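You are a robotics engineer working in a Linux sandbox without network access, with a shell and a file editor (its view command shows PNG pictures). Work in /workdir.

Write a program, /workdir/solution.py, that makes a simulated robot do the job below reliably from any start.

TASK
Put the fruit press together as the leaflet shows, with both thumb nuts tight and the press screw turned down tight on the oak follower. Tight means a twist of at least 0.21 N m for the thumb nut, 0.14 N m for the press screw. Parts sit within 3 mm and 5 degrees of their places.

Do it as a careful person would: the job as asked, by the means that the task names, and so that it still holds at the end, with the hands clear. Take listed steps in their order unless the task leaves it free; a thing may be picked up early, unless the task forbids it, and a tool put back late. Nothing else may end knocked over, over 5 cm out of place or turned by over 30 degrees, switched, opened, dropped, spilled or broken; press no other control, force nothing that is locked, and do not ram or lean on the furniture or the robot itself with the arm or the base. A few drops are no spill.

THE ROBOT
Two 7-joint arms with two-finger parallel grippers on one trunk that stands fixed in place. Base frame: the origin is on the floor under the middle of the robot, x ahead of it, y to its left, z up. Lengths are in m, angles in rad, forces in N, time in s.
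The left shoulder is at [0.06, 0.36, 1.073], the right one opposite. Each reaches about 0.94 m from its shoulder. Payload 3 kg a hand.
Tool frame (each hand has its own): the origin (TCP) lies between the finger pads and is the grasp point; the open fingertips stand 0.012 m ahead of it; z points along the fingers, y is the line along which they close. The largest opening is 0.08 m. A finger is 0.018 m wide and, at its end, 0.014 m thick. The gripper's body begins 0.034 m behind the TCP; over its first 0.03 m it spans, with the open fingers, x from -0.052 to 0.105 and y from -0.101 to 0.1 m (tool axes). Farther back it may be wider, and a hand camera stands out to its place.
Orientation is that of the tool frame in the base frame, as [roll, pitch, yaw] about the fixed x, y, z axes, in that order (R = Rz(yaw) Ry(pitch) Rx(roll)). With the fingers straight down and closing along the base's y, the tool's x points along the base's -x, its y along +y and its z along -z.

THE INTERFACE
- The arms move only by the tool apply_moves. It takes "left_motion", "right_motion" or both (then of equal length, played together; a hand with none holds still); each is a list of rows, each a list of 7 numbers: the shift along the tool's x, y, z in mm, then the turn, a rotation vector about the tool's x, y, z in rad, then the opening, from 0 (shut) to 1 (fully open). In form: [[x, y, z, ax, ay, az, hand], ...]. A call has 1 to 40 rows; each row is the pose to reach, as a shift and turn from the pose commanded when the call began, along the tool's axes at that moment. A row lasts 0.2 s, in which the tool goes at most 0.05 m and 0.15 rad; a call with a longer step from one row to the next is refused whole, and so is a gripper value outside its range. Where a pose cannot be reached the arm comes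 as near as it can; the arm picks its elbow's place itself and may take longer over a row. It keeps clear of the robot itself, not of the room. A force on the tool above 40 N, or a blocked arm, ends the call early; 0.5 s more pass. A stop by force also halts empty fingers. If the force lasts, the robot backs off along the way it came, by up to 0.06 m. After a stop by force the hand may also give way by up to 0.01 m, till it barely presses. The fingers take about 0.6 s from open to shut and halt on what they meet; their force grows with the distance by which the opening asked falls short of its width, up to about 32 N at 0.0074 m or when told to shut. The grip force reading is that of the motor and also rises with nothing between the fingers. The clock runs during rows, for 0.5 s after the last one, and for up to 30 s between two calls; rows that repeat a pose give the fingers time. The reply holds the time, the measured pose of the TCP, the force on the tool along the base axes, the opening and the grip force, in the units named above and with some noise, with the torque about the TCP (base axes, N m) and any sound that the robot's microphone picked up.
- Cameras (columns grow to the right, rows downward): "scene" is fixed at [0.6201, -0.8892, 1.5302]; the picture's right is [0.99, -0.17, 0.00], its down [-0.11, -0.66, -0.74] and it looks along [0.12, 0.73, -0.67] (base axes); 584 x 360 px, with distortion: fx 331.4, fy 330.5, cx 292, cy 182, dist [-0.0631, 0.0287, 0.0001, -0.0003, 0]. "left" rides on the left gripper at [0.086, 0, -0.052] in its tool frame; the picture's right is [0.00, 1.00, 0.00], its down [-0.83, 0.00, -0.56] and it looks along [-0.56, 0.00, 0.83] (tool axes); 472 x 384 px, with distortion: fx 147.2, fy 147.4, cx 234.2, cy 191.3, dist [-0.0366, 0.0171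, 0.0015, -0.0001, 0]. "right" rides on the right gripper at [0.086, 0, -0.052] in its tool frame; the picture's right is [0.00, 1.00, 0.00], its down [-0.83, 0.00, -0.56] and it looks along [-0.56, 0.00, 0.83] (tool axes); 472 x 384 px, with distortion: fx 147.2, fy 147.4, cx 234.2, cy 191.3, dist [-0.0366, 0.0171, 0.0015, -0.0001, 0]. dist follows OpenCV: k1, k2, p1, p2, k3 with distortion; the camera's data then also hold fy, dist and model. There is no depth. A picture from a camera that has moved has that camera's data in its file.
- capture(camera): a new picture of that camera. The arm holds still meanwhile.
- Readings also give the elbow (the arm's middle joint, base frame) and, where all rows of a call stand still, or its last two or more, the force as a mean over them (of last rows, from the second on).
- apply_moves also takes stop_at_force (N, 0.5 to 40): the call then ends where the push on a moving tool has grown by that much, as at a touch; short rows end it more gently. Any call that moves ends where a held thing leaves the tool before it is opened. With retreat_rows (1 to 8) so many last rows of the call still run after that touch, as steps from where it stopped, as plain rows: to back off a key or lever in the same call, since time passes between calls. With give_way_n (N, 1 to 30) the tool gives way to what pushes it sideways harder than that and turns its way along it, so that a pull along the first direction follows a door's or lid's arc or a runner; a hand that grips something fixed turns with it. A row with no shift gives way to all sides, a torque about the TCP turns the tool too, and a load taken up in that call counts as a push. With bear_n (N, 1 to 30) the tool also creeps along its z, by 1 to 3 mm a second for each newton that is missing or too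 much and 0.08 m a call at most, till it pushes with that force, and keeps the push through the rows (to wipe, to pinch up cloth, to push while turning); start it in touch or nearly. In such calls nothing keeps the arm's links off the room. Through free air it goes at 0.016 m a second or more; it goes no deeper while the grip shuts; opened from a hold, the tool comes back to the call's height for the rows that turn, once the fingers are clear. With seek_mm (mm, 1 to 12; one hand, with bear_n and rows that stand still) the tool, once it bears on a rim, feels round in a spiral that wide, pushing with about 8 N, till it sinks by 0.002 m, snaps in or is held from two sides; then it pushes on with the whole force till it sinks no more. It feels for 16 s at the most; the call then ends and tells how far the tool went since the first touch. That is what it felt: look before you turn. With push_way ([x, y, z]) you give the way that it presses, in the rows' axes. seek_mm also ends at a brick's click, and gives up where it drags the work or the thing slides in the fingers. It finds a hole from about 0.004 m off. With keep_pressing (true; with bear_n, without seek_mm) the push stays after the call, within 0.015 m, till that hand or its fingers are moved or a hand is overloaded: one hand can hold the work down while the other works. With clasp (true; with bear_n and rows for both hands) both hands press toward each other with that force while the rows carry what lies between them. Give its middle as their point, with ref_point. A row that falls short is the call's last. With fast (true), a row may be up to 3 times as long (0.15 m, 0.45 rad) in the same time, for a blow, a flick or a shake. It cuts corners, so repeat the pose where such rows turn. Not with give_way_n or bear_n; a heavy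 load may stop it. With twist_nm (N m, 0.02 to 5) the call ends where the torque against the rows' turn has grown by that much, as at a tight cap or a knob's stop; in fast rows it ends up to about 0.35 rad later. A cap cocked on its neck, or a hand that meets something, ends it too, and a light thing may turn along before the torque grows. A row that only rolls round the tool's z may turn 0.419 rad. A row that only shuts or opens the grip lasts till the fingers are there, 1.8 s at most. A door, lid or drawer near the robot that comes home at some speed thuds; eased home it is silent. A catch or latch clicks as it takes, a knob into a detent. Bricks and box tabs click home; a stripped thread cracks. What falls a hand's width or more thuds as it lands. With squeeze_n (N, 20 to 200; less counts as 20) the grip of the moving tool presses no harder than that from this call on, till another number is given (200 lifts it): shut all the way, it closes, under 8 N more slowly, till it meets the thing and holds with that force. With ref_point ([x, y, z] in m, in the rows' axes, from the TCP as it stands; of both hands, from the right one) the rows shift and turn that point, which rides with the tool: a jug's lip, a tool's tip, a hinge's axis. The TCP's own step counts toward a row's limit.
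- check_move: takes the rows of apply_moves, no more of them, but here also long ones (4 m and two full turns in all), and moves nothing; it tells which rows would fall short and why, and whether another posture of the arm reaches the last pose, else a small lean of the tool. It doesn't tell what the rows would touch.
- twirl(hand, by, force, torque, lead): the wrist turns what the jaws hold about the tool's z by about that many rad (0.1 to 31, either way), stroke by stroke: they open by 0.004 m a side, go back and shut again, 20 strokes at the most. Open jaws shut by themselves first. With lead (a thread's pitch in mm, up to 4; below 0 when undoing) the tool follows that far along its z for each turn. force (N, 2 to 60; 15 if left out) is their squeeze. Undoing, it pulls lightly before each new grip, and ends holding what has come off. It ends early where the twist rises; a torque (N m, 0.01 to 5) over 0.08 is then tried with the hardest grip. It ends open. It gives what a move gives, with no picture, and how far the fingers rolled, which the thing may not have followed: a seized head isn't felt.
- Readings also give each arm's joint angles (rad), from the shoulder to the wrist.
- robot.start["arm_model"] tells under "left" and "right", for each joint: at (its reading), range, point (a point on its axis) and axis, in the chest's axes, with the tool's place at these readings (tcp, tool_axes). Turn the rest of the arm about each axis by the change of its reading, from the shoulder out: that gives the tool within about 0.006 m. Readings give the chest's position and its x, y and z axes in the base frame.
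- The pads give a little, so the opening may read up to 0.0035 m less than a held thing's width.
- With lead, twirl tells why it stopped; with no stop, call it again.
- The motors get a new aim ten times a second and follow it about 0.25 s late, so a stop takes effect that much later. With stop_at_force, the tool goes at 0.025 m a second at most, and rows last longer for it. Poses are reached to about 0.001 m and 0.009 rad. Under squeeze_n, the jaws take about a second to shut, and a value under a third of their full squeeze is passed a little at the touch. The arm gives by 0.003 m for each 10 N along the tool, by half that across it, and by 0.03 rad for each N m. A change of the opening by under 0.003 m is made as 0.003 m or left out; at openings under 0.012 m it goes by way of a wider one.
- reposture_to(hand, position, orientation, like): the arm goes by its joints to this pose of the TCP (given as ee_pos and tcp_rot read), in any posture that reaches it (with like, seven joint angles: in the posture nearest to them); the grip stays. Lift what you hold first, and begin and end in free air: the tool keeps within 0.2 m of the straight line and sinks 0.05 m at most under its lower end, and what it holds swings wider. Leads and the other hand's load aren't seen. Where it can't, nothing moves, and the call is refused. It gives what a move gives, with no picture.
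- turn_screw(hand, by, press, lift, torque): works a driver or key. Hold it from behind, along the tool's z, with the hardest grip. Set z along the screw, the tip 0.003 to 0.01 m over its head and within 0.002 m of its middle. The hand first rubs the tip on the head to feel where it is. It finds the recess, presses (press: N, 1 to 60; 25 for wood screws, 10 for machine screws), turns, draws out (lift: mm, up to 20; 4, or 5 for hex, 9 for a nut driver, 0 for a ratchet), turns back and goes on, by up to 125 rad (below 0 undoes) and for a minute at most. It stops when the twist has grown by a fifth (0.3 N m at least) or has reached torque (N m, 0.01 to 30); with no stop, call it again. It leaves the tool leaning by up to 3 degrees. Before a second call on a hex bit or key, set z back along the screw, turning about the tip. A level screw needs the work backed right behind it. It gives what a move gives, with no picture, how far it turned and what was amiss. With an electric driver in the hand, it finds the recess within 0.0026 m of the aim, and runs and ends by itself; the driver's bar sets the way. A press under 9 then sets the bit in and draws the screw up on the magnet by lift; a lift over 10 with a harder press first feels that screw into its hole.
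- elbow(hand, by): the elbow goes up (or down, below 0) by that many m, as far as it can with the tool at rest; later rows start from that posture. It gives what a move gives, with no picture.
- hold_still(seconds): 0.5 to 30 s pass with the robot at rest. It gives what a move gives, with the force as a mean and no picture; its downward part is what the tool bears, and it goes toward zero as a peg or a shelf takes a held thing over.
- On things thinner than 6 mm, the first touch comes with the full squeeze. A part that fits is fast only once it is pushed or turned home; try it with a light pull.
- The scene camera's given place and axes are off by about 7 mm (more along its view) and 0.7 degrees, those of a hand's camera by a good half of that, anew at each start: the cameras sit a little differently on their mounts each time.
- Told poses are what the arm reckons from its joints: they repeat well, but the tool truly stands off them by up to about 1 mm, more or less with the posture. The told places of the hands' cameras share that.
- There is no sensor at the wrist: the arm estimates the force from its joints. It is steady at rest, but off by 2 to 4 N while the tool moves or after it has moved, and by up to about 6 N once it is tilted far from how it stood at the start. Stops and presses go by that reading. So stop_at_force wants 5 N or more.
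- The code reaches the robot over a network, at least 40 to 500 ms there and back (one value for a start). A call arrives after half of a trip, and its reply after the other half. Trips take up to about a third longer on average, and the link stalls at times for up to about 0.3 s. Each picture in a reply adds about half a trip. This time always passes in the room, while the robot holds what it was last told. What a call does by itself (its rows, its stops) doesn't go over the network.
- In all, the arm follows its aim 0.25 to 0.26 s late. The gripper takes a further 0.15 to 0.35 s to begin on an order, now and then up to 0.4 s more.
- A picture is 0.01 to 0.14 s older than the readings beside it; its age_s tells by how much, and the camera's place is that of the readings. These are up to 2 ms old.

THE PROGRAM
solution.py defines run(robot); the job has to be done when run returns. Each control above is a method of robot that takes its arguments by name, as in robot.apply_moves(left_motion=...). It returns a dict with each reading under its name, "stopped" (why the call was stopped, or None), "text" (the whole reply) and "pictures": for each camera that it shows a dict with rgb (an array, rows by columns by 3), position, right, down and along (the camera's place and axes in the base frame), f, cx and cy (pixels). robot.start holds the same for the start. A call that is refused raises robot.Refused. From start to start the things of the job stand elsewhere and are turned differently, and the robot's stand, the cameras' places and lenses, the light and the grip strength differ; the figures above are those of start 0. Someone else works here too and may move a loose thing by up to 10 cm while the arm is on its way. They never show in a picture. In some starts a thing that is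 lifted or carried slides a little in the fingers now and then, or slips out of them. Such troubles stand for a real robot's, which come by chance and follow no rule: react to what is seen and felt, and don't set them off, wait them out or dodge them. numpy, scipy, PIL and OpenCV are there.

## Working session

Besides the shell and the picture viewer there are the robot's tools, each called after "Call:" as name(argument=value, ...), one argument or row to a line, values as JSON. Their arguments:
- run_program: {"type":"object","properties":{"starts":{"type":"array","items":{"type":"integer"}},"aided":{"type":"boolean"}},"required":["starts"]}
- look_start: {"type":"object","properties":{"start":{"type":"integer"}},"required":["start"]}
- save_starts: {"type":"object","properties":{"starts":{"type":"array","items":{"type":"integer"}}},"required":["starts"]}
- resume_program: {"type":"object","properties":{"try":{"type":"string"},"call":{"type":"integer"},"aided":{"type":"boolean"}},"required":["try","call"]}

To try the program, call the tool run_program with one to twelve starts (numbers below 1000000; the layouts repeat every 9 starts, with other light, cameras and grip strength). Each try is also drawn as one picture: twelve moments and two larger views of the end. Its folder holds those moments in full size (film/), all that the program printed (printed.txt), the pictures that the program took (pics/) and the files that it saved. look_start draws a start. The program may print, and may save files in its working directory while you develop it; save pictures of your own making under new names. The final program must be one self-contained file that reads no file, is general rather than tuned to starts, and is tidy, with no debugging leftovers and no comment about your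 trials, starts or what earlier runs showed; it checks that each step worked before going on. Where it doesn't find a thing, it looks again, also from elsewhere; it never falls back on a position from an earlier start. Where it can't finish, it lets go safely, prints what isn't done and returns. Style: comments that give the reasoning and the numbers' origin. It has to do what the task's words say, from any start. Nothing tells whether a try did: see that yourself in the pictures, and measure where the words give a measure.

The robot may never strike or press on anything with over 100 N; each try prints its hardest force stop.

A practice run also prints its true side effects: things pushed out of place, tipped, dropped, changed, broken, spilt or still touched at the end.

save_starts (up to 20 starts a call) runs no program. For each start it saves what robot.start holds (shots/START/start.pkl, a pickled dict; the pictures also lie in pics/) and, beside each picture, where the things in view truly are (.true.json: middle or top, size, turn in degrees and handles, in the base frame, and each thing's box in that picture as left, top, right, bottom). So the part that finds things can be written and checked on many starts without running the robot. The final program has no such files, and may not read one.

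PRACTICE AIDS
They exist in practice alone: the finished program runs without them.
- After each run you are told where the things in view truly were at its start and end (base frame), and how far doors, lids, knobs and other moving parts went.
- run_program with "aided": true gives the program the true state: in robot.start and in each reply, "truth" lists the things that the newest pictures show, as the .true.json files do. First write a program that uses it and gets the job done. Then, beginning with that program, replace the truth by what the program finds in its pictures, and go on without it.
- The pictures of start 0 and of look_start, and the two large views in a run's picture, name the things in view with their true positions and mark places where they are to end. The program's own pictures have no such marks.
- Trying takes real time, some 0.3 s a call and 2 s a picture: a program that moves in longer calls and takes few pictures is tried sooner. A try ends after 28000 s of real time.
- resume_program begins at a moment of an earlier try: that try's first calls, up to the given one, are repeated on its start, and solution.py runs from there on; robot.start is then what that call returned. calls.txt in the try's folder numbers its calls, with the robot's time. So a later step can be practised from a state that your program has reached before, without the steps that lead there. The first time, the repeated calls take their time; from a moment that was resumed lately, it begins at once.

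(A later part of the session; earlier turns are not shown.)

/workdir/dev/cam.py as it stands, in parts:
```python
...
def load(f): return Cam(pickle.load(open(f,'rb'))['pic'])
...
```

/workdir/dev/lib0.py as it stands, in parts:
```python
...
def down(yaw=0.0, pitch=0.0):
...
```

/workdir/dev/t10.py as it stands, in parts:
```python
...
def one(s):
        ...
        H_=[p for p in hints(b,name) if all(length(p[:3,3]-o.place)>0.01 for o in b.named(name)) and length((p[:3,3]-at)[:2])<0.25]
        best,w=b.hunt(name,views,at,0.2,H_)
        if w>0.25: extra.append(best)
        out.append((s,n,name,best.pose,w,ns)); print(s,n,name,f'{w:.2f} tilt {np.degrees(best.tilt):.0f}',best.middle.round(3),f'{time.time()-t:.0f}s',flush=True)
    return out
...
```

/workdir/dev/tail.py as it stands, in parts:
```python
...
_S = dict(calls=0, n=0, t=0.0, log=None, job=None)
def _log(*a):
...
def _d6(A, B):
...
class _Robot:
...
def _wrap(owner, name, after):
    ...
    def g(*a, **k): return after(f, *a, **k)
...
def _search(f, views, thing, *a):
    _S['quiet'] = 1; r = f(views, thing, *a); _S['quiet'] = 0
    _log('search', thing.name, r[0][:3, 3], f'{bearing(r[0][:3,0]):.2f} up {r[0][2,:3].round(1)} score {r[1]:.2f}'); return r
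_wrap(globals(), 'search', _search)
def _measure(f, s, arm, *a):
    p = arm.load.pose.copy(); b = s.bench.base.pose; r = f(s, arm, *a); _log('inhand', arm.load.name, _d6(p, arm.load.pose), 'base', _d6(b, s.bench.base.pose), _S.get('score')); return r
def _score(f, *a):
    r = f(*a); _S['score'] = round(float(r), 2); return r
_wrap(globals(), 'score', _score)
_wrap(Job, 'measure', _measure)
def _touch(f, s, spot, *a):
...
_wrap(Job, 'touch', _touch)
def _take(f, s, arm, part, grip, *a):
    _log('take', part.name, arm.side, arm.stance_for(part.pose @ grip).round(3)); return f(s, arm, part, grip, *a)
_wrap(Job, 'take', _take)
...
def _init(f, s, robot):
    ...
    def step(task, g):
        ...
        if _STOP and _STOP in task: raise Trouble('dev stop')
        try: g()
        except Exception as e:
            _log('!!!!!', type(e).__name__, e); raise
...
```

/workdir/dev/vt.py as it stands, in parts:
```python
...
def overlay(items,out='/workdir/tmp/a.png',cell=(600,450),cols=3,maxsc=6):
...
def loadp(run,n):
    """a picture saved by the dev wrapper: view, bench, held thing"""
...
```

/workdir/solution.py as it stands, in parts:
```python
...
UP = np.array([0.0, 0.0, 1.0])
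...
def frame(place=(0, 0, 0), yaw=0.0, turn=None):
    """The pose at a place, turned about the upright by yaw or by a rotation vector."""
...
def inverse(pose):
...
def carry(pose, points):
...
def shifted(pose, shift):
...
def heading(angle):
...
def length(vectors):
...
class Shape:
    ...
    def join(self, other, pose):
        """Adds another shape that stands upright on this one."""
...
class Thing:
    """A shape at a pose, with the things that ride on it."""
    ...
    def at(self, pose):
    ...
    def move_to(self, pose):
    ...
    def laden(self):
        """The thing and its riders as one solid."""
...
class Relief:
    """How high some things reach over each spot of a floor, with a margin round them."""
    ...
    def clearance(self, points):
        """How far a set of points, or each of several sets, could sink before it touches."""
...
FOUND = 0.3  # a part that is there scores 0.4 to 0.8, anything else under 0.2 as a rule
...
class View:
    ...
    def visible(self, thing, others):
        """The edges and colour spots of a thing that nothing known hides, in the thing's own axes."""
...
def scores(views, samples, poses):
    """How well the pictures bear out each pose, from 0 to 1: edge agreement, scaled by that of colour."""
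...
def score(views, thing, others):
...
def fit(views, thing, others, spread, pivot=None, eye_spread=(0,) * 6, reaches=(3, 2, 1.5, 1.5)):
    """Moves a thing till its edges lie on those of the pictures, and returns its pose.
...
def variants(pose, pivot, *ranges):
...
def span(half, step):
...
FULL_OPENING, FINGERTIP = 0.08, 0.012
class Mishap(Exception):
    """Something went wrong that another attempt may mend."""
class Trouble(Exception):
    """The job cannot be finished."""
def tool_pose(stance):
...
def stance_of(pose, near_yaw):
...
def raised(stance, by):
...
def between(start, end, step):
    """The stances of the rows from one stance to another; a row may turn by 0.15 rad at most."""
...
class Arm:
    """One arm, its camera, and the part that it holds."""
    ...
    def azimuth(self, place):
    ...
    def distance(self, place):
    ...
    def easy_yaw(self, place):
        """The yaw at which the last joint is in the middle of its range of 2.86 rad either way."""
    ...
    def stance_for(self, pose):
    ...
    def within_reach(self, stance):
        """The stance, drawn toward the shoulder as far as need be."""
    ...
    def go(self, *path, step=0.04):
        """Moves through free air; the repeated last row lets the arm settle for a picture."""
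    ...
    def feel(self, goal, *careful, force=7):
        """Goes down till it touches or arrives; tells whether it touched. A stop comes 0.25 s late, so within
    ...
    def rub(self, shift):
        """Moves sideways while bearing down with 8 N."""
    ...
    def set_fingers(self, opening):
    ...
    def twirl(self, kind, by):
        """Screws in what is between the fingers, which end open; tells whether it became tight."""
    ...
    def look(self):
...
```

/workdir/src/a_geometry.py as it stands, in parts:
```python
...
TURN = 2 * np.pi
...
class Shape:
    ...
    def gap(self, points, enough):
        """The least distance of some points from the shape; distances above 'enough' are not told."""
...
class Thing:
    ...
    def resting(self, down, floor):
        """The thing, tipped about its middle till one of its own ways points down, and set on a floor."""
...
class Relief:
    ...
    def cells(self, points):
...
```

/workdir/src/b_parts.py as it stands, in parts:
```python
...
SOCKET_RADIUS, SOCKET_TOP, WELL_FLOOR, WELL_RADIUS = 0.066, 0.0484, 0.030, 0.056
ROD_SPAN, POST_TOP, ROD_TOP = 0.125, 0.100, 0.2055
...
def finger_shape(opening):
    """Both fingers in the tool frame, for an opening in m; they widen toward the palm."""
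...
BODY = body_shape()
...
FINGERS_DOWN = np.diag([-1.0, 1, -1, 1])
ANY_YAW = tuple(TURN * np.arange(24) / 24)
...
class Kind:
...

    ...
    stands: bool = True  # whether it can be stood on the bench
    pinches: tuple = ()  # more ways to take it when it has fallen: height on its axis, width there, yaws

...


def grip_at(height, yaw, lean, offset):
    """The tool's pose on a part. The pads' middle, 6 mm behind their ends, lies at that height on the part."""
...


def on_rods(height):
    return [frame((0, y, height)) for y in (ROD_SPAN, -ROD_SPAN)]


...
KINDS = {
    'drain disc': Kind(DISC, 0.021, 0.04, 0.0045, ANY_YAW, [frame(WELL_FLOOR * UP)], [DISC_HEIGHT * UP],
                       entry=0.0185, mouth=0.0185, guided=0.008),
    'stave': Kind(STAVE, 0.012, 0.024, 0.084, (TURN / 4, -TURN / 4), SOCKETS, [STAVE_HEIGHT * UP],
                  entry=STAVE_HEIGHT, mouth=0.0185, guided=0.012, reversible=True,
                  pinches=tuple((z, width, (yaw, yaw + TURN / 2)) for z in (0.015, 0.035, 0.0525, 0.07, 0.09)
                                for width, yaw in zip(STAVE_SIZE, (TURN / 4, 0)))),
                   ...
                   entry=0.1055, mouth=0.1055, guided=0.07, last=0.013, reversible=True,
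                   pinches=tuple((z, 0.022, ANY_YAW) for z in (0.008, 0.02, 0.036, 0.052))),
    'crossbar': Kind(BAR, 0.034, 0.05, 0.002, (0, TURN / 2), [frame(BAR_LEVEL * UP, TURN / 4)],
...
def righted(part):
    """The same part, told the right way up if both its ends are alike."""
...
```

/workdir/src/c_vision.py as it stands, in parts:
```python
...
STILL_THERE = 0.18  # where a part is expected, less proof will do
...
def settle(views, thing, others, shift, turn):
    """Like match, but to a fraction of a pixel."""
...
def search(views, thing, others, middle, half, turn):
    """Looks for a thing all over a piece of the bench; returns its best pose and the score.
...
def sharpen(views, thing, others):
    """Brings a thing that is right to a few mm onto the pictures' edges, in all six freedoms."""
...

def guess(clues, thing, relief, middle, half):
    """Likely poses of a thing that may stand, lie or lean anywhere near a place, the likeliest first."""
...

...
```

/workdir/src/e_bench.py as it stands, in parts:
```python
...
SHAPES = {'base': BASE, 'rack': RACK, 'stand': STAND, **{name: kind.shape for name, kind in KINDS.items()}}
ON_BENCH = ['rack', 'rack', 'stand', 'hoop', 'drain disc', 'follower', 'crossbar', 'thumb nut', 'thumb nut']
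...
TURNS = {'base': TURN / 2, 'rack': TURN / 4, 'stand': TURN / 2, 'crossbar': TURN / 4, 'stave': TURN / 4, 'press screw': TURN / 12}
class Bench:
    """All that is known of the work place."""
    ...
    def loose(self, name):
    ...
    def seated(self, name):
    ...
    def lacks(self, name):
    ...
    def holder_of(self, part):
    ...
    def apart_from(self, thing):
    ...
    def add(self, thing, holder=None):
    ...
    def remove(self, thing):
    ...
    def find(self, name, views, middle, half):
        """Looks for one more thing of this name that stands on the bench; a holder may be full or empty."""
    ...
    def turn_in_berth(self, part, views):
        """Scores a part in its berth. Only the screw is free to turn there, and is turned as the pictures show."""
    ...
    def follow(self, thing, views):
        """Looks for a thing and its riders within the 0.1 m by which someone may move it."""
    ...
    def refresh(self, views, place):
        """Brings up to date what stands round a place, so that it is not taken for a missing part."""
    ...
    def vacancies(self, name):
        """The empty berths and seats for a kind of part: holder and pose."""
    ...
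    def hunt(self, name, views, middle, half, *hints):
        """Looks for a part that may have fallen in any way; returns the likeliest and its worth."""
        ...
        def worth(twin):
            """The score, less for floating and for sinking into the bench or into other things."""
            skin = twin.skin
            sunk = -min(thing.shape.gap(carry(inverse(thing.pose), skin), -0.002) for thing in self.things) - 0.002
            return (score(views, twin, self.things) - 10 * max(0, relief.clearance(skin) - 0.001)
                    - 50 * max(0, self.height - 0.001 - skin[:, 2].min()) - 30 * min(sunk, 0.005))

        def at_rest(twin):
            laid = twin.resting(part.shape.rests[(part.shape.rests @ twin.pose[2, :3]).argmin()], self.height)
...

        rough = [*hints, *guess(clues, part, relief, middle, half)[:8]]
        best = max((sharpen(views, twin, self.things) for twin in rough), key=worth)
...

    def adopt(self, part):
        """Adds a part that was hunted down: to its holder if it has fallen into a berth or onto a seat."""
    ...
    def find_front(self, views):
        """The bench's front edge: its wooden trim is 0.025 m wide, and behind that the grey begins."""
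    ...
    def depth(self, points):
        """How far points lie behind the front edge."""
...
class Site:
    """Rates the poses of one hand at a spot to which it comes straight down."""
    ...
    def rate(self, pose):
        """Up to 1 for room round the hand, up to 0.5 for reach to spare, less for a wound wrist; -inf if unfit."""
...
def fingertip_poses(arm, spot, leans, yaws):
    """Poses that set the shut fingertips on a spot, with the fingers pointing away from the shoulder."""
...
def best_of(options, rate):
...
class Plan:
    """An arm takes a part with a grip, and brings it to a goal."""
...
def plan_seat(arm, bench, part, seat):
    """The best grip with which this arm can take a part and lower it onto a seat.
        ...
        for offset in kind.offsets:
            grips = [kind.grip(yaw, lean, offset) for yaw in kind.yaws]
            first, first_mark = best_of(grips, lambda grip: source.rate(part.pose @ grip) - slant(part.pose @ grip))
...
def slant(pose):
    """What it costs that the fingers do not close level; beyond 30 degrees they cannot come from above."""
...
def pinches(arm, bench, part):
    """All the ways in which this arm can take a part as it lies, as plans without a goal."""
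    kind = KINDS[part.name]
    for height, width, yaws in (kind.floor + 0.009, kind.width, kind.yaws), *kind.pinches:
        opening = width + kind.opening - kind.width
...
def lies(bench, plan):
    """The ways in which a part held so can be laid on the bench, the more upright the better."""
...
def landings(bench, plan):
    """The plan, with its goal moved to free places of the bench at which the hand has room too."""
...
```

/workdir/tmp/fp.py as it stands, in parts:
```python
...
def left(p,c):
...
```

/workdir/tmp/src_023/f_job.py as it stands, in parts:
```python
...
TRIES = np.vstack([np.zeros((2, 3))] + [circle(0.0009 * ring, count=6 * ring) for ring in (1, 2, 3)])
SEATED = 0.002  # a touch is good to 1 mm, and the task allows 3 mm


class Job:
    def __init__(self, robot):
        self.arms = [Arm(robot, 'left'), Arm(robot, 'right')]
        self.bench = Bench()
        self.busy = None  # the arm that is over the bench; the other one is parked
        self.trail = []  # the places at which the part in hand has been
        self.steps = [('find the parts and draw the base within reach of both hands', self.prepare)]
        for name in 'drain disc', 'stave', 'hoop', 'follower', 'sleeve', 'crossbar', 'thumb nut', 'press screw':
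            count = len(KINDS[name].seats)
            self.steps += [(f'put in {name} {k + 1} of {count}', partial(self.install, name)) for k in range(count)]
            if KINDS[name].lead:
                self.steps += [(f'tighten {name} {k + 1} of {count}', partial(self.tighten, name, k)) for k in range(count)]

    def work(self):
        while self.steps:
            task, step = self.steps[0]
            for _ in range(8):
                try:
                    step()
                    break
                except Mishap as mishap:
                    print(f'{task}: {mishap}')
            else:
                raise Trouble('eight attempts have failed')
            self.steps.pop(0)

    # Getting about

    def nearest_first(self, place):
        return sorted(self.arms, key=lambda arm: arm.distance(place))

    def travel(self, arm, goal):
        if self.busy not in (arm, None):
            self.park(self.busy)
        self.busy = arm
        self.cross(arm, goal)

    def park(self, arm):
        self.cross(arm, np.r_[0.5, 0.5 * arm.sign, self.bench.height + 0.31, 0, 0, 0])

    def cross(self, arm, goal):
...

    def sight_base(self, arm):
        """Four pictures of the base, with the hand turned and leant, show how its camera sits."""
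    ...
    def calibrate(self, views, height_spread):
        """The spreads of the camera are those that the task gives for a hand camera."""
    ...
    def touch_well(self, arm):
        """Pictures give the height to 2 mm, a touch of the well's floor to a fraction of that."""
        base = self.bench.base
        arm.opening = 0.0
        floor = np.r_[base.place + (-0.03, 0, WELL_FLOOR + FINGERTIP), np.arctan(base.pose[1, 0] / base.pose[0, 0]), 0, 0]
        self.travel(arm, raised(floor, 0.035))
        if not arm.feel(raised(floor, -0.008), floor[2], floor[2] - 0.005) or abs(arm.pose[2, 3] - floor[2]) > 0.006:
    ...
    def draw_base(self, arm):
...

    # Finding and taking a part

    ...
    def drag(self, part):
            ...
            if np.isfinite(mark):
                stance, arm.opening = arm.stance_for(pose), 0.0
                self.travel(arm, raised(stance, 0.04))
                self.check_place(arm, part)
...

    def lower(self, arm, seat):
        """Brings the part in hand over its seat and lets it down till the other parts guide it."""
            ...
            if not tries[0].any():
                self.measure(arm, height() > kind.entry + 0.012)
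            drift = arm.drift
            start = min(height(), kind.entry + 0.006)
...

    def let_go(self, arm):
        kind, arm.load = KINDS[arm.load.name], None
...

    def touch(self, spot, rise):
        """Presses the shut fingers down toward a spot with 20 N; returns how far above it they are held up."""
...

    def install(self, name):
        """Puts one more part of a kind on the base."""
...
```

```bash
cd /workdir; python3 - <<'E'
import sys; sys.path.insert(0,'dev'); from ed import sub
s=open('src/b_parts.py').read(); a=s.index("    pinches: tuple"); b=s.index("\n\ndef on_rods")
s=s[:a]+'''    pinches: tuple = ()  # more ways to take it when it has fallen: floor, width and yaws


def grip_at(floor, yaw, lean, offset):
    """The tool's pose on a part, with the fingertips' lowest corner at the height of floor.

    The pads' middle, 6 mm behind their ends, lies on the part's axis or by offset beside it.
    """
    height = floor + 0.006 * abs(np.cos(lean)) + 0.009 * abs(np.sin(lean))
    return frame(yaw=yaw) @ frame((0, offset, height), turn=(0, -lean, 0)) @ FINGERS_DOWN @ frame((0, 0, -0.006))
'''+s[b:]
open('src/b_parts.py','w').write(s)
sub('b_parts.py',"(0.015, 0.035, 0.0525, 0.07, 0.09)","(0.004, 0.024, 0.043, 0.062, 0.082)","(0.008, 0.02, 0.036, 0.052)","(0, 0.012, 0.027, 0.042)")
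sub('e_bench.py',"kind.grip(yaw, lean, offset)","grip_at(kind.floor, yaw, lean, offset)","for height, width, yaws in (kind.floor + 0.009,","for floor, width, yaws in (kind.floor,","grip_at(height, yaw","grip_at(floor, yaw")

s=open('src/f_job.py').read()
def cut(a,b,new):
    global s
    i=s.index(a); j=s.index(b,i) if b else len(s); s=s[:i]+new+s[j:]
cut("class Job:","    def sight_base",'''class Job:
    def __init__(self, robot):
        self.arms = [Arm(robot, 'left'), Arm(robot, 'right')]
        self.bench = Bench()
        self.busy = None  # the arm that is over the bench; the other one is parked
        self.plan = Plan()  # by which the last part was taken
        self.trail = []  # the places at which that part has been
        self.dice = np.random.default_rng(0)  # so that a second attempt is not the same as the first
        self.steps = [('find the parts and draw the base within reach of both hands', self.prepare)]
        for name, kind in KINDS.items():
            count = len(kind.seats)
            for verb, step in [('put in', self.install)] + [('tighten', self.tighten)] * (kind.lead > 0):
                self.steps += [(f'{verb} {name} {k + 1} of {count}', partial(step, name, k)) for k in range(count)]

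    def work(self):
        """Takes the steps in the leaflet's order, each till it tells that it is done."""
        while self.steps:
            task, step = self.steps[0]
            for _ in range(ATTEMPTS):
                try:
                    if step():
                        break
                except Mishap as mishap:
                    print(f'{task}: {mishap}')
            else:
                raise Trouble(f'{ATTEMPTS} attempts have failed')
            self.steps.pop(0)

    # Getting about

    def nearest_first(self, place):
        return sorted(self.arms, key=lambda arm: arm.distance(place))

    def travel(self, arm, goal, opening=None):
        if self.busy not in (arm, None):
            self.park(self.busy)
        self.busy = arm
        return self.cross(arm, goal, opening)

    def park(self, arm):
        self.cross(arm, np.r_[0.5, 0.5 * arm.sign, self.bench.height + 0.31, 0, 0, 0])

    def cross(self, arm, goal, opening=None):
        """Straight up, over all that stands near the way with 0.025 m to spare, and straight down.

        The fingers take a new opening only when they are up. Tells whether the arm got there.
        """
        solid = np.vstack([BODY.corners, FINGERTIP * UP] + ([arm.load.skin] if arm.load else []))
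        points, start, level = self.bench.points(), arm.aim, 0.0
        for stance in [start, *between(start, goal, 0.04)]:
            top = points[length((points - stance[:3])[:, :2]) < 0.18, 2].max(initial=self.bench.height)
            level = max(level, top + 0.025 + stance[2] - carry(tool_pose(stance), solid)[:, 2].min())

        def way(*corners):
            return [arm.within_reach(stance) for a, b in zip(corners, corners[1:]) if length(b - a)
                    for stance in between(a, b, 0.036)]

        climb, drop = max(0, level - start[2]), max(0, level - goal[2])
        upward = way(start, raised(start, min(climb, 0.012)), raised(start, climb))
        onward = way(raised(start, climb), raised(goal, drop), goal)[:-1]
        if opening not in (None, arm.opening):
            if upward:
                arm.go(*upward, step=0.048)
            upward, arm.opening = [], opening
        return arm.go(*upward, *onward, goal, step=0.048)

    def look_round(self, place, height):
        """Pictures of a place from three sides, with the hand at a height over the bench or as low as it has room."""
        arm, views = self.nearest_first(place)[0], []
        relief = Relief(place[2] + 0.05, self.bench.things, 0.03)
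        solid = np.vstack([BODY.skin, finger_shape(FULL_OPENING).skin])
        for turn in 1.4, -0.2, -1.8:
            yaw = arm.easy_yaw(place) + arm.sign * turn
            stance = np.r_[(place - 0.02 * heading(yaw))[:2], self.bench.height + height, yaw, 0, 0]
            while relief.clearance(carry(tool_pose(arm.within_reach(stance)), solid)) < 0.02:
                stance = raised(stance, 0.01)
            self.travel(arm, arm.within_reach(stance), FULL_OPENING)
            views.append(arm.look())
        return views

    # Making ready

    def prepare(self):
        self.bench = bench = Bench()
        overviews = []
        for arm in self.arms:
            arm.opening = FULL_OPENING
            arm.go(raised(arm.aim, max(0, bench.height + 0.25 - arm.aim[2])),
                   np.r_[0.62, 0.36 * arm.sign, bench.height + 0.31, 0, 0, 0])
            overviews.append(arm.look())
        self.park(self.arms[1])
        # The base is looked for wherever both hands could get at it.
        shared = np.array([0.76, 0, bench.height])
        closer = (view for y in (0.15, -0.15) for view in self.look_round(shared + (0, y, 0), 0.27))
        if not any(bench.find('base', [view], shared, (0.22, 0.35)) for view in chain(overviews, closer)):
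            raise Mishap('the base is not to be seen')
        bench.find_front(overviews)
        sights = {}
        for arm in self.arms:
            sights[arm] = self.sight_base(arm)
            self.travel(arm, np.r_[0.76, bench.base.place[1] + 0.38 * arm.sign, bench.height + 0.26, 0, 0, 0])
            overviews.append(arm.look())
        arm = self.nearest_first(bench.base.place)[0]
        self.touch_well(arm)
        for views in sights.values():
            self.calibrate(views, 0)
        for name in ON_BENCH:
            bench.find(name, overviews, carry(bench.front, (0.19, bench.base.place[1], 0)), (0.24, 0.6))
        self.draw_base(arm)
        return True

''')
s=s.replace("""        arm.opening = 0.0
        floor = np.r_[base.place + (-0.03, 0, WELL_FLOOR + FINGERTIP), np.arctan(base.pose[1, 0] / base.pose[0, 0]), 0, 0]
        self.travel(arm, raised(floor, 0.035))""","""        yaw = np.arctan(base.pose[1, 0] / base.pose[0, 0])
        floor = np.r_[base.place + (-0.03, 0, WELL_FLOOR + FINGERTIP), yaw, 0, 0]
        self.travel(arm, raised(floor, 0.035), 0.0)""")
cut("    # Finding and taking a part","    def lower",'''    # Finding a part and a way to take it

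    def seek(self, name):
        """Looks for the missing parts of a kind: first where the last one has been, then along the bench."""
        bench = self.bench
        sweep = [carry(bench.front, (0.18, bench.base.place[1] + y, 0)) for y in (0, 0.25, 0.5, -0.25, -0.5)]
        for place in self.trail + sweep:
            views = self.look_round(np.r_[place[:2], bench.height], 0.24)
            bench.refresh(views, place)
            while bench.lacks(name):
                part, worth = bench.hunt(name, views, place, 0.2)
                if worth > STILL_THERE:
                    part, worth = bench.hunt(name, self.look_round(part.middle, 0), part.middle, 0.02, part)
                if worth < FOUND:
                    break
                bench.adopt(part)
            else:
                return

    def choose(self, part):
        """The plan that brings a part to a free seat: to the one that suits it best as against the
        part that lies farthest from it, which is likely the other arm's."""
        bench = self.bench

        def plan_for(part, seat):
            return next(filter(None, (plan_seat(arm, bench, part, seat) for arm in self.nearest_first(part.place))), Plan())

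        rival = max([part, *bench.loose(part.name)], key=lambda other: length(other.place - part.place))
        plans = filter(None, (plan_for(part, seat) for holder, seat in bench.vacancies(part.name) if holder is bench.base))
        if self.nearest_first(rival.place) == self.nearest_first(part.place):
            # The tightest seat is best filled while its neighbours are empty.
            return min(plans, key=lambda plan: plan.mark, default=Plan())
        return max(plans, key=lambda plan: plan.mark - max(-3, plan_for(rival, plan.goal).mark), default=Plan())

    def plan_move(self, part, moves=2):
        """The plan that stands a part up or lays it elsewhere, so that one grip brings it to its seat
        after so many moves at the most."""
        bench = self.bench
        plans = [laid for arm in self.arms for plan in pinches(arm, bench, part) for laid in lies(bench, plan)]
        plans.sort(key=lambda plan: self.dice.normal(-plan.mark, 0.15))
        for plan in plans[:2] + plans[2:30:7]:
            for landing in islice(landings(bench, plan), 8):
                laid = righted(part.at(landing.goal))
                if self.choose(laid) or (moves > 1 and laid.tilt > 1 and self.plan_move(laid, moves - 1)):
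                    return landing
        return Plan()

    def plan_clearing(self, part):
        """The plan that takes a seated stave out again, when another has fallen between them."""
        bench = self.bench
        if part.name != 'stave' or length((part.middle - bench.base.place)[:2]) > ROD_SPAN:
            return Plan()
        nearest = sorted(bench.seated('stave'), key=lambda stave: length(stave.middle - part.middle))
        return next(filter(None, map(self.plan_move, nearest)), Plan())

    # Handling a part

    def check_place(self, arm, part):
        """Looks whether a part, or the holder that it stands in, is still where it was."""
        bench, views, middle = self.bench, [arm.look()], part.middle
        thing = bench.holder_of(part) or part
        if thing is bench.base:
            self.check_base(views, part.place)
        elif not bench.follow(thing, views):
            bench.remove(thing)
            raise Mishap(f'the {thing.name} is no longer where it was')
        if length(part.middle - middle) > 0.012:
            raise Mishap(f'the {thing.name} has been moved')
        if thing is not part:
            bench.turn_in_berth(part, views)

    def drag(self, part):
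        """Draws a part 0.04 m nearer, or else into the open, with the shut fingers on its near edge:
        their rubber grips better than the bench."""
        bench, arm, skin = self.bench, self.nearest_first(part.place)[0], part.skin
        ahead = arm.azimuth(part.place)
        edge = skin[skin @ heading(ahead) < (skin @ heading(ahead)).min() + 0.022]
        spot = np.r_[edge[:, :2].mean(0), edge[:, 2].max()]
        site = Site(arm, bench, spot, 0.05, part, 0.0)
        others = cKDTree(np.vstack([thing.skin for thing in bench.apart_from(part)]))
        poses = fingertip_poses(arm, spot, np.arange(0, 0.8, 0.05), ANY_YAW[::3])

        def room(shift):
            return min(others.query(skin + shift)[0].min(), bench.depth(part.middle + shift) - 0.03, 0.008)

        for shift in sorted(-0.04 * heading(ahead + np.array(sorted(span(3, 0.5), key=abs))), key=room, reverse=True):
            pose, mark = best_of(poses, lambda pose: site.rate(pose) + site.rate(shifted(pose, shift)) - 3 * slant(pose))
            if np.isfinite(mark):
                stance = arm.stance_for(pose)
                self.trail = [part.middle]
                self.travel(arm, raised(stance, 0.04), 0.0)
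                self.check_place(arm, part)
                bench.remove(part)
                arm.feel(raised(stance, -0.003), stance[2])
                arm.rub(shift)
                arm.go(raised(arm.aim, 0.05))
                return
        raise Trouble(f'the {part.name} is out of reach')

    def take(self, plan):
        """Looks at a part from just above, grips it and checks the grip."""
        arm, part = plan.arm, plan.part
        self.plan, self.trail = plan, [part.middle]
        pose = part.pose @ plan.grip
        # The hand comes down between the planes of its pads, from where the fingertips clear the part.
        way = UP - pose[:3, 1] * pose[2, 1]
        clear = np.r_[way / way[2] * (part.skin[:, 2].max() + FINGERTIP + 0.005 - pose[2, 3]), 0, 0, 0]
        if not self.travel(arm, raised(arm.stance_for(pose) + clear, 0.02), plan.opening):
            raise Mishap(f'the arm does not get to the {part.name}')
        self.check_place(arm, part)
        stance = stance_of(part.pose @ plan.grip, arm.aim[3]) - arm.drift
        arm.go(stance + clear)
        self.bench.remove(part)
        if not arm.feel(stance, force=10) or arm.pose[2, 3] < stance[2] + 0.003:
            arm.set_fingers(0.0)
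        if abs(arm.width - plan.width) > 0.004:
            arm.set_fingers(plan.opening)
            arm.go(raised(stance + clear, 0.02))
            raise Mishap(f'the fingers did not close on the {part.name}')
        arm.load, arm.load_width = part.at(inverse(plan.grip)), arm.width

    def let_go(self, arm):
        arm.load = None
        arm.set_fingers(self.plan.opening)

    def set_down(self, arm, pose):
        """Puts the part in hand down on the bench, and leaves it to be looked at anew."""
        part = arm.load.at(pose)
        self.trail.insert(0, part.middle)
        self.travel(arm, raised(arm.stance_for(pose @ inverse(arm.load.pose)), 0.045))
        self.measure_load(arm, [arm.look()])
        stance = stance_of(pose @ inverse(arm.load.pose), arm.aim[3]) - arm.drift
        arm.go(raised(stance, 0.04))
        arm.feel(raised(stance, -0.004), stance[2])
        self.let_go(arm)
        arm.go(raised(arm.aim, max(0, part.skin[:, 2].max() - arm.aim[2]) + 0.035))

    def put_back(self):
        if self.plan and self.plan.arm.load:
            self.set_down(self.plan.arm, self.plan.part.pose)

    def measure_load(self, arm, views):
        """Sees how the part sits in the fingers. Between two flat pads it can only slide along them and
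        turn about their middle; it is taken to have done so only if that fits the picture clearly better."""
        held, pads, others = arm.load.at(arm.pose @ arm.load.pose), arm.pose @ frame(0.006 * UP), self.bench.things
        poses = variants(held.pose, pads, span(0.006, 0.001), [0], span(0.008, 0.001), [0], span(0.24, 0.02), [0])
        slid = held.at(poses[scores(views, [view.visible(held, others) for view in views], poses).argmax()])
        kept, slid = (twin.at(fit(views, twin, others, (0.0007, 0.0003, 0.0003, 0.003, 0.005, 0.003), pads))
                      for twin in (held, slid))
        held = slid if score(views, slid, others) > score(views, kept, others) + 0.1 else kept
        arm.load.pose = inverse(arm.pose) @ held.pose

    def check_base(self, views, place, *held):
        """Brings the base's pose up to date, most exactly at one place."""
        bench, base = self.bench, self.bench.base
        whole, others = base.laden(), [*bench.apart_from(base), *held]
        pose = fit(views, whole, others, (0.0015, 0.0015, 0, 0, 0, 0.002), frame(place), reaches=(4, 3, 2, 1.5))
        if score(views, whole.at(pose), others) > STILL_THERE:
            base.move_to(pose)
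        elif not bench.follow(base, views):
            raise Mishap('the base is not to be seen')

    # Putting a part in

''')
s=s.replace("""                self.measure(arm, height() > kind.entry + 0.012)
""","""                # As part and base are measured in one picture, the camera's and the arm's errors drop out.
                views = [arm.look()]
                if height() > kind.entry + 0.012:
                    self.measure_load(arm, views)
                held = arm.load.at(arm.pose @ arm.load.pose)
                self.check_base(views, held.place, held)
""")
i=s.rindex("    def let_go"); j=s.index("    def touch(self"); s=s[:i]+s[j:]
s=s.replace("""                stance, arm.opening = arm.stance_for(pose), 0.0
                self.travel(arm, raised(stance, rise))""","""                stance = arm.stance_for(pose)
                self.travel(arm, raised(stance, rise), 0.0)""")
cut("    def install(self",None,'''    def put_in(self, plan):
        bench, name, kind = self.bench, plan.part.name, KINDS[plan.part.name]
        seat = inverse(bench.base.pose) @ plan.goal
        self.take(plan)
        height = self.lower(plan.arm, seat)
        self.let_go(plan.arm)
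        part = Thing(name, kind.shape, bench.base.pose @ seat)
        if kind.lead:
            part.pose = shifted(part.pose, height * UP)
        bench.add(part, bench.base)
        if not kind.lead and len(kind.tops) and abs(height) > SEATED and not self.press_home(part):
            bench.remove(part)
            self.trail.reverse()
            raise Mishap(f'the {name} is not on its seat')
        self.trail = []

    def install(self, name, index):
        """Puts one more part of a kind on the base, or makes a move toward that; tells whether it is on."""
        bench = self.bench
        self.put_back()
        if bench.lacks(name) and (self.trail or not bench.loose(name)):
            self.seek(name)
        if len(bench.seated(name)) > index:
            return True
        # Fallen parts come first, as they may lie on others. The holders are emptied from the left.
        parts = sorted(bench.loose(name), key=lambda part: (1, -part.place[1]) if bench.holder_of(part)
                       else (0, length(part.middle - bench.base.place)))
        if not parts:
            raise Trouble(f'no {name} is to be seen')
        for part in parts:
            if plan := self.choose(part):
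                self.put_in(plan)
                break
            if plan := self.plan_move(part) or self.plan_clearing(part):
                self.take(plan)
                self.set_down(plan.arm, plan.goal)
                break
        else:
            self.drag(parts[0])
        return len(bench.seated(name)) > index

    def tighten(self, name, index):
        """Screws a part down till the twist stops the fingers, tries it once more, and feels that it is on its seat."""
        bench, kind, part = self.bench, KINDS[name], self.bench.seated(name)[index]
        arm = self.nearest_first(part.place)[0]
        site = Site(arm, bench, part.place, 0.03)
        grip, mark = best_of([grip_at(kind.floor, yaw, 0, 0) for yaw in kind.yaws], lambda grip: site.rate(part.pose @ grip))
        if not np.isfinite(mark):
            raise Trouble(f'no hand can stand upright over the {name}')
        self.travel(arm, raised(arm.stance_for(part.pose @ grip), 0.03), kind.opening)
        self.check_base([arm.look()], part.place)
        # The fingertips keep 1 mm more from the bar than from the bench, as the tool may outrun the thread.
        stance = raised(stance_of(part.pose @ grip, arm.aim[3]) - arm.drift, 0.001)
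        arm.go(raised(stance, 0.024))
        arm.feel(stance, force=10)
        # A call makes up to three turns, and either thread has six at most. The wrist only estimates the
        # torque, so it is asked for more than the task's; the check asks no more than a weak grip can hold.
        for _ in range(4):
            if arm.twirl(20, kind.torque + 0.1, kind.lead):
                break
        tight = arm.twirl(1, kind.torque + 0.04, kind.lead)
        seat = shifted(part.pose, (bench.height + kind.seats[0][2, 3] - part.place[2]) * UP)
        height = self.touch(carry(seat, kind.tops[0]), kind.last + 0.008)
        part.pose = shifted(seat, max(height, 0) * UP)
        if not tight or abs(height) > SEATED:
            raise Mishap(f'the {name} is not tight on its seat')
        return True

    def clear_away(self):
        self.put_back()
        for arm in self.arms:
            self.park(arm)


def run(robot):
    job = Job(robot)
    for stage in job.work, job.clear_away:
        try:
            stage()
        except (Mishap, Trouble, robot.Refused) as trouble:
            print(f'Stopped: {trouble}.')
    if job.steps:
        print('Not done: ' + '; '.join(task for task, _ in job.steps) + '.')
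''')
s=s.replace("SEATED = 0.002  # a touch is good to 1 mm, and the task allows 3 mm\n","SEATED = 0.002  # a touch is good to 1 mm, and the task allows 3 mm\nATTEMPTS = 15  # at one step; standing a fallen part up can take several\n")
open('src/f_job.py','w').write(s)
E
python3 -m pyflakes solution.py 2>&1 | head -3; dev/build.sh final
```

```text
python3.13: No module named pyflakes
1830 solution.py
```

```bash
cd /workdir; export OMP_NUM_THREADS=1; python3 - <<'E'
import sys; sys.path.insert(0,'dev'); from ed import sub
sub('f_job.py',
"""with the hand at a height over the bench or as low as it has room.\"\"\"""","""with the hand at a height over the bench or as little higher as it must.\"\"\"""",
"Relief(place[2] + 0.05, self.bench.things, 0.03)","Relief(self.bench.height, self.bench.things, 0.03)",
"self.look_round(np.r_[place[:2], bench.height], 0.24)","self.look_round(place, 0.24)",
"""                    part, worth = bench.hunt(name, self.look_round(part.middle, 0), part.middle, 0.02, part)
""","""                    # From close by, the part is confirmed and shows which way up it is.
                    height = part.skin[:, 2].max() - bench.height + 0.04 + 0.3 * np.ptp(part.skin, axis=0).max()
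                    part, worth = bench.hunt(name, self.look_round(part.middle, height), part.middle, 0.02, part)
""")
sub('e_bench.py',
"""        rough = [*hints, *guess(""","""        standing = search(views, part.at(frame(self.height * UP)), self.things, middle, (half, half), TURNS.get(name, 0))[0]
        rough = [*hints, part.at(standing), *guess(""")
sub('/workdir/dev/t10.py',"best,w=b.hunt(name,views,at,0.2,H_)","best,w=b.hunt(name,views,at,0.2)","if w>0.25: extra.append(best)","if w>0.3: extra.append(best)")
sub('/workdir/dev/tail.py',
"""    p = arm.load.pose.copy(); b = s.bench.base.pose; r = f(s, arm, *a); _log('inhand', arm.load.name, _d6(p, arm.load.pose), 'base', _d6(b, s.bench.base.pose), _S.get('score')); return r
""","""    p = arm.load.pose.copy(); r = f(s, arm, *a); _log('inhand', arm.load.name, _d6(p, arm.load.pose), _S.get('score')); return r
def _cbase(f, s, *a):
    b = s.bench.base.pose; f(s, *a); _log('base', _d6(b, s.bench.base.pose), _S.get('score'))
_wrap(Job, 'check_base', _cbase)
def _hunt(f, s, name, views, middle, half, *a):
    _S['quiet'] = 2; t, w = f(s, name, views, middle, half, *a); _S['quiet'] = 0
    _log('hunt', name, half, t.middle, f'tilt {np.degrees(t.tilt):.0f} worth {w:.2f}')
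    _pk.dump((name, t.pose, w, middle, half, [h.pose for h in a]), open(f"h{_S['calls']:04d}.pk", 'wb')); return t, w
_wrap(Bench, 'hunt', _hunt)
def _setdown(f, s, arm, pose):
    _log('setdown', arm.load.name, pose[:3, 3], f'tilt {np.degrees(arm.load.at(pose).tilt):.0f}', arm.stance_for(pose @ inverse(arm.load.pose)).round(3)); return f(s, arm, pose)
_wrap(Job, 'set_down', _setdown)
def _drag(f, s, part):
    _log('drag', part.name, part.middle); return f(s, part)
_wrap(Job, 'drag', _drag)
""",
"_wrap(Job, 'measure', _measure)","_wrap(Job, 'measure_load', _measure)",
"""def _take(f, s, arm, part, grip, *a):
    _log('take', part.name, arm.side, arm.stance_for(part.pose @ grip).round(3)); return f(s, arm, part, grip, *a)""",
"""def _take(f, s, p):
    _log('take', p.part.name, p.arm.side, p.arm.stance_for(p.part.pose @ p.grip).round(3), f'tilt {np.degrees(p.part.tilt):.0f} width {p.width}'); return f(s, p)""",
"""    _S['quiet'] = 1; r = f(views, thing, *a); _S['quiet'] = 0
""","""    if _S.get('quiet'): return f(views, thing, *a)
    _S['quiet'] = 1; r = f(views, thing, *a); _S['quiet'] = 0
""",
"        try: g()\n        except Exception as e:","        try: return g()\n        except Exception as e:")
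E
time python3 dev/t10.py . > tmp/t10.out; sort -k3,4 -s tmp/t10.out | awk '{$NF=""; print}' | sed 's/\[.*//' | paste - - - - | column -t -s$'\t'
```

```text
real	3m12.514s
user	5m49.619s
sys	0m6.387s
bash: column: command not found
```

```bash
cd /workdir; sort -k3,3 -s tmp/t10.out | sed 's/\[.*//' | paste -d'|' - - - - -
```

```text
11 314 crossbar 0.61 tilt 14 |9 383 crossbar 0.18 tilt 127 |12 274 crossbar 0.65 tilt 171 |14 318 crossbar 0.86 tilt 0 |13 348 crossbar 0.73 tilt 0 
15 331 crossbar 0.70 tilt 4 |16 316 crossbar 0.38 tilt 0 |17 308 crossbar 0.79 tilt 0 |9 46 drain disc 0.75 tilt 160 |13 45 drain disc 0.76 tilt 177 
15 46 drain disc 0.88 tilt 180 |9 361 follower 0.60 tilt 0 |13 316 follower 0.13 tilt 74 |15 300 follower 0.64 tilt 0 |13 332 hoop 0.53 tilt 180 
15 316 hoop 0.63 tilt 5 |16 300 hoop 0.59 tilt 0 |10 313 press screw 0.58 tilt 0 |11 297 press screw 0.43 tilt 77 |9 330 press screw 0.12 tilt 13 
14 302 press screw 0.77 tilt 0 |13 286 press screw 0.21 tilt 94 |15 269 press screw 0.49 tilt 97 |16 265 press screw 0.19 tilt 78 |17 293 press screw 0.64 tilt 0 
10 250 sleeve 0.19 tilt 180 |10 267 sleeve 0.60 tilt 0 |11 234 sleeve 0.14 tilt 0 |11 251 sleeve 0.21 tilt 0 |9 281 sleeve 0.14 tilt 0 
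9 345 sleeve 0.19 tilt 180 |12 210 sleeve 0.16 tilt 0 |12 227 sleeve 0.52 tilt 0 |14 239 sleeve 0.13 tilt 97 |14 256 sleeve 0.16 tilt 0 
13 239 sleeve 0.44 tilt 71 |13 300 sleeve 0.22 tilt 90 |15 223 sleeve 0.21 tilt 0 |15 284 sleeve 0.48 tilt 0 |16 216 sleeve 0.23 tilt 0 
17 233 sleeve 0.30 tilt 0 |16 282 sleeve 0.28 tilt 107 |17 247 sleeve 0.58 tilt 90 |9 75 stave 0.23 tilt 89 |9 110 stave 0.62 tilt 90 
9 185 stave 0.64 tilt 75 |9 232 stave 0.52 tilt 79 |9 264 stave 0.11 tilt 0 |13 91 stave 0.68 tilt 103 |13 120 stave 0.18 tilt 0 
13 195 stave 0.59 tilt 90 |13 209 stave 0.28 tilt 180 |13 223 stave 0.62 tilt 90 |15 106 stave 0.72 tilt 0 |15 120 stave 0.60 tilt 0 
15 136 stave 0.55 tilt 152 |15 168 stave 0.50 tilt 99 |16 135 stave 0.67 tilt 0 |16 152 stave 0.66 tilt 90 |16 166 stave 0.63 tilt 90 
16 183 stave 0.36 tilt 82 |16 200 stave 0.63 tilt 90 |10 282 thumb nut 0.79 tilt 0 |10 296 thumb nut 0.74 tilt 0 |11 267 thumb nut 0.23 tilt 90 
9 297 thumb nut 0.34 tilt 159 |11 281 thumb nut 0.64 tilt 0 |9 314 thumb nut 0.81 tilt 0 |12 242 thumb nut 0.80 tilt 0 |12 256 thumb nut 0.58 tilt 0 
14 271 thumb nut 0.80 tilt 0 |14 286 thumb nut 0.83 tilt 0 |13 255 thumb nut 0.78 tilt 0 |13 270 thumb nut 0.80 tilt 0 |15 239 thumb nut 0.75 tilt 0 
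15 253 thumb nut 0.23 tilt 0 |16 232 thumb nut 0.15 tilt 23 |16 249 thumb nut 0.82 tilt 0 |17 262 thumb nut 0.44 tilt 151 |17 277 thumb nut 0.82 tilt 0 
```

```bash
cd /workdir; export OMP_NUM_THREADS=1; python3 - <<'E'
import sys; sys.path.insert(0,'dev'); from ed import sub
sub('e_bench.py',
'''            """The score, less for floating and for sinking into the bench or into other things."""
''','''            """The score, less for floating, for sinking in and, the wider the part, for having turned over."""
''',
"""            return (score(views, twin, self.things) - 10 * max(0, relief.clearance(skin) - 0.001)
""","""            turned = np.ptp(part.shape.skin[:, 0]) * (righted(twin).tilt > TURN / 3)
            return (score(views, twin, self.things) - 10 * max(0, relief.clearance(skin) - 0.001) - 2 * turned
""")
E
cat > dev/t12.py <<'E'
exec(open('/workdir/dev/vt.py').read())
R=pickle.load(open('tmp/hunt.pk','rb')); items=[]
for a in sys.argv[1:]:
    s,n,name,pose,w,ns=[r for r in R if f'{r[0]}/{r[1]}'==a][0]; t=Thing(name,SHAPES[name],pose)
    L=[loadp(f'022_start{s}',k) for k in ns]; b=L[0][1]
    print(a,name,round(w,2),'score',round(score([l[0] for l in L],t,b.things),2),'float',Relief(b.height,b.things).clearance(t.skin).round(4),'gap',min(o.shape.gap(carry(inverse(o.pose),t.skin),0.01) for o in b.things))
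    items+=[(v,[t],b.things,a) for v,b,_ in L]
overlay(items,cell=(250,220),cols=6,maxsc=3)
E
python3 dev/t12.py 13/300 13/286 16/265 15/253 17/262 9/297 16/183 11/297
```

```text
13/300 sleeve 0.22 score 0.31 float 0.0089 gap 0.0036039790466592947
13/286 press screw 0.21 score 0.36 float -0.0271 gap -0.013011907855230764
16/265 press screw 0.19 score 0.3 float -0.0187 gap -0.005995894492615936
15/253 thumb nut 0.23 score 0.14 float -0.0155 gap -0.003965779445495213
17/262 thumb nut 0.44 score 0.54 float -0.0176 gap -0.004236083790017348
9/297 thumb nut 0.34 score 0.34 float -0.0141 gap -0.0005752236003339628
16/183 stave 0.36 score 0.39 float 0.0049 gap 0.0033192027514888627
11/297 press screw 0.43 score 0.45 float 0.0073 gap 0.008091399246310305
```

View /workdir/tmp/a.png

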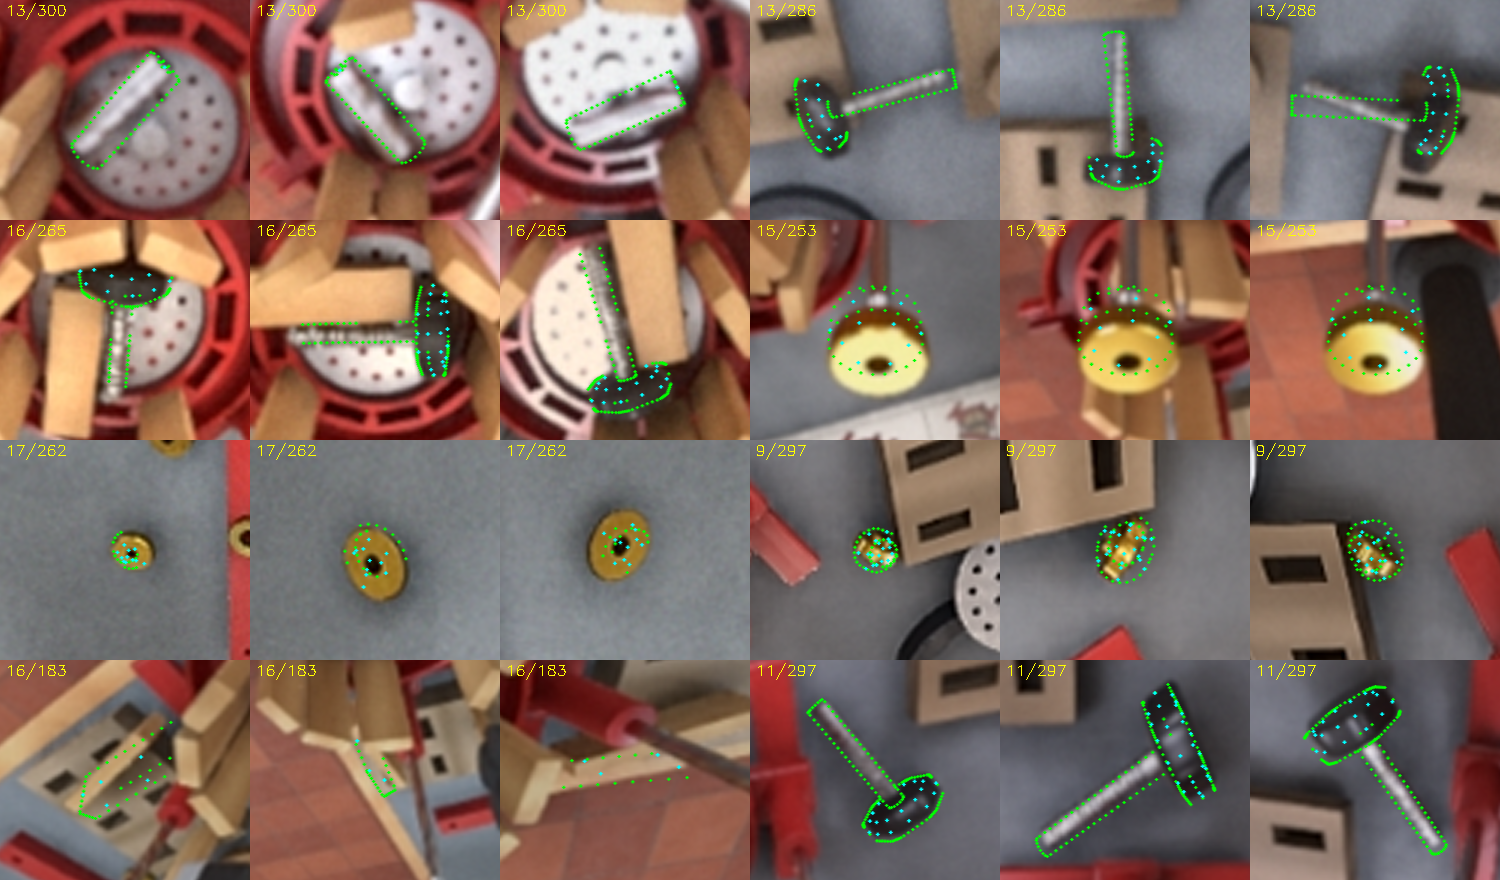

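```bash
cd /workdir; export OMP_NUM_THREADS=1; python3 - <<'E'
import sys; sys.path.insert(0,'dev'); from ed import sub
s=open('src/e_bench.py').read()
a=s.index("        def at_rest(twin):"); b=s.index("    def adopt")
s=s[:a]+'''        standing, _ = search(views, part.at(frame(self.height * UP)), self.things, middle, (half, half), TURNS.get(name, 0))
        rough = [*hints, part.at(standing), *guess(clues, part, relief, middle, half)[:8]]
        best = max((sharpen(views, twin, self.things) for twin in rough), key=worth)
        floors = {self.height, max(self.height, relief.tops[relief.cells(best.middle)] - 1e-5)}
        laid = sorted((twin for floor in floors for twin in lay_out(views, best, self.things, floor)), key=worth)[-3:]
        best = max((sharpen(views, twin, self.things) for twin in [best, *laid]), key=worth)
        # A pose with all six freedoms always fits a little better, and is the less likely.
        found = [(best, worth(best) - 0.05), (laid[-1], worth(laid[-1]))]
        for _, pose in self.vacancies(name):
            if length((pose[:3, 3] - middle)[:2]) < half:
                twin = part.at(pose)
                found.append((twin, self.turn_in_berth(twin, views)))
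        return max(found, key=lambda hit: hit[1])

'''+s[b:]
open('src/e_bench.py','w').write(s)
sub('c_vision.py',"def guess(",'''def lay_out(views, thing, others, floor):
    """A thing in every way in which it can rest on a floor about where it is, each at its best fit."""
    rests, skin = thing.shape.rests, thing.shape.skin
    depths = ((thing.shape.corners - skin.mean(0) * UP) @ rests.T).max(0)
    for down in rests[np.unique(np.c_[rests[:, 2], 100 * depths].round(1), axis=0, return_index=True)[1]]:
        laid = thing.resting(down, floor)
        for pose in variants(laid.pose, frame(laid.middle), [0], [0], [0], [0], [0], ANY_YAW[::2]):
            yield thing.at(settle(views, thing.at(pose), others, 0.008, TURN / 24)[0])


def guess(''')
E
time python3 dev/t10.py 'screw|nut|sleeve|disc|hoop|bar' > tmp/t10.out; sort -k3,3 -s tmp/t10.out | sed 's/\[.*\]//' | paste -d'|' - - - - -
```

```text
9 383 crossbar 0.09 tilt 0  14s|11 314 crossbar 0.56 tilt 14  14s|12 274 crossbar 0.59 tilt 10  11s|14 318 crossbar 0.82 tilt 0  10s|13 348 crossbar 0.68 tilt 0  11s
15 331 crossbar 0.66 tilt 4  14s|16 316 crossbar 0.16 tilt 71  13s|17 308 crossbar 0.74 tilt 0  15s|9 46 drain disc 0.59 tilt 19  6s|13 45 drain disc 0.55 tilt 180  9s
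15 46 drain disc 0.61 tilt 180  9s|13 332 hoop 0.48 tilt 0  11s|15 316 hoop 0.59 tilt 5  8s|16 300 hoop 0.54 tilt 0  10s|9 330 press screw 0.15 tilt 76  12s
10 313 press screw 0.53 tilt 0  15s|11 297 press screw 0.51 tilt 76  11s|13 286 press screw 0.33 tilt 59  10s|14 302 press screw 0.72 tilt 0  16s|15 269 press screw 0.44 tilt 97  9s
16 265 press screw 0.12 tilt 0  8s|17 293 press screw 0.59 tilt 0  9s|10 250 sleeve 0.14 tilt 180  5s|10 267 sleeve 0.55 tilt 0  5s|9 281 sleeve 0.12 tilt 90  5s
9 345 sleeve 0.14 tilt 0  5s|11 234 sleeve 0.11 tilt 90  6s|11 251 sleeve 0.16 tilt 0  6s|12 210 sleeve 0.12 tilt 180  6s|12 227 sleeve 0.47 tilt 0  6s
14 239 sleeve 0.16 tilt 90  7s|14 256 sleeve 0.12 tilt 180  6s|13 239 sleeve 0.29 tilt 96  8s|13 300 sleeve 0.44 tilt 95  7s|15 223 sleeve 0.16 tilt 0  6s
16 216 sleeve 0.18 tilt 0  5s|15 284 sleeve 0.43 tilt 0  5s|16 282 sleeve 0.12 tilt 180  5s|17 233 sleeve 0.25 tilt 0  6s|17 247 sleeve 0.46 tilt 90  6s
10 282 thumb nut 0.75 tilt 0  6s|9 297 thumb nut 0.38 tilt 91  5s|10 296 thumb nut 0.71 tilt 0  5s|9 314 thumb nut 0.76 tilt 0  6s|11 267 thumb nut 0.11 tilt 89  7s
11 281 thumb nut 0.54 tilt 1  7s|12 242 thumb nut 0.75 tilt 0  6s|12 256 thumb nut 0.53 tilt 0  6s|14 271 thumb nut 0.76 tilt 0  6s|13 255 thumb nut 0.73 tilt 0  6s
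14 286 thumb nut 0.78 tilt 0  6s|13 270 thumb nut 0.76 tilt 0  6s|15 239 thumb nut 0.70 tilt 0  6s|16 232 thumb nut 0.22 tilt 90  5s|15 253 thumb nut 0.18 tilt 90  7s
16 249 thumb nut 0.76 tilt 0  7s|17 262 thumb nut 0.48 tilt 173  7s|17 277 thumb nut 0.77 tilt 0  7s||
real	4m28.310s
user	7m51.970s
sys	0m4.601s
```

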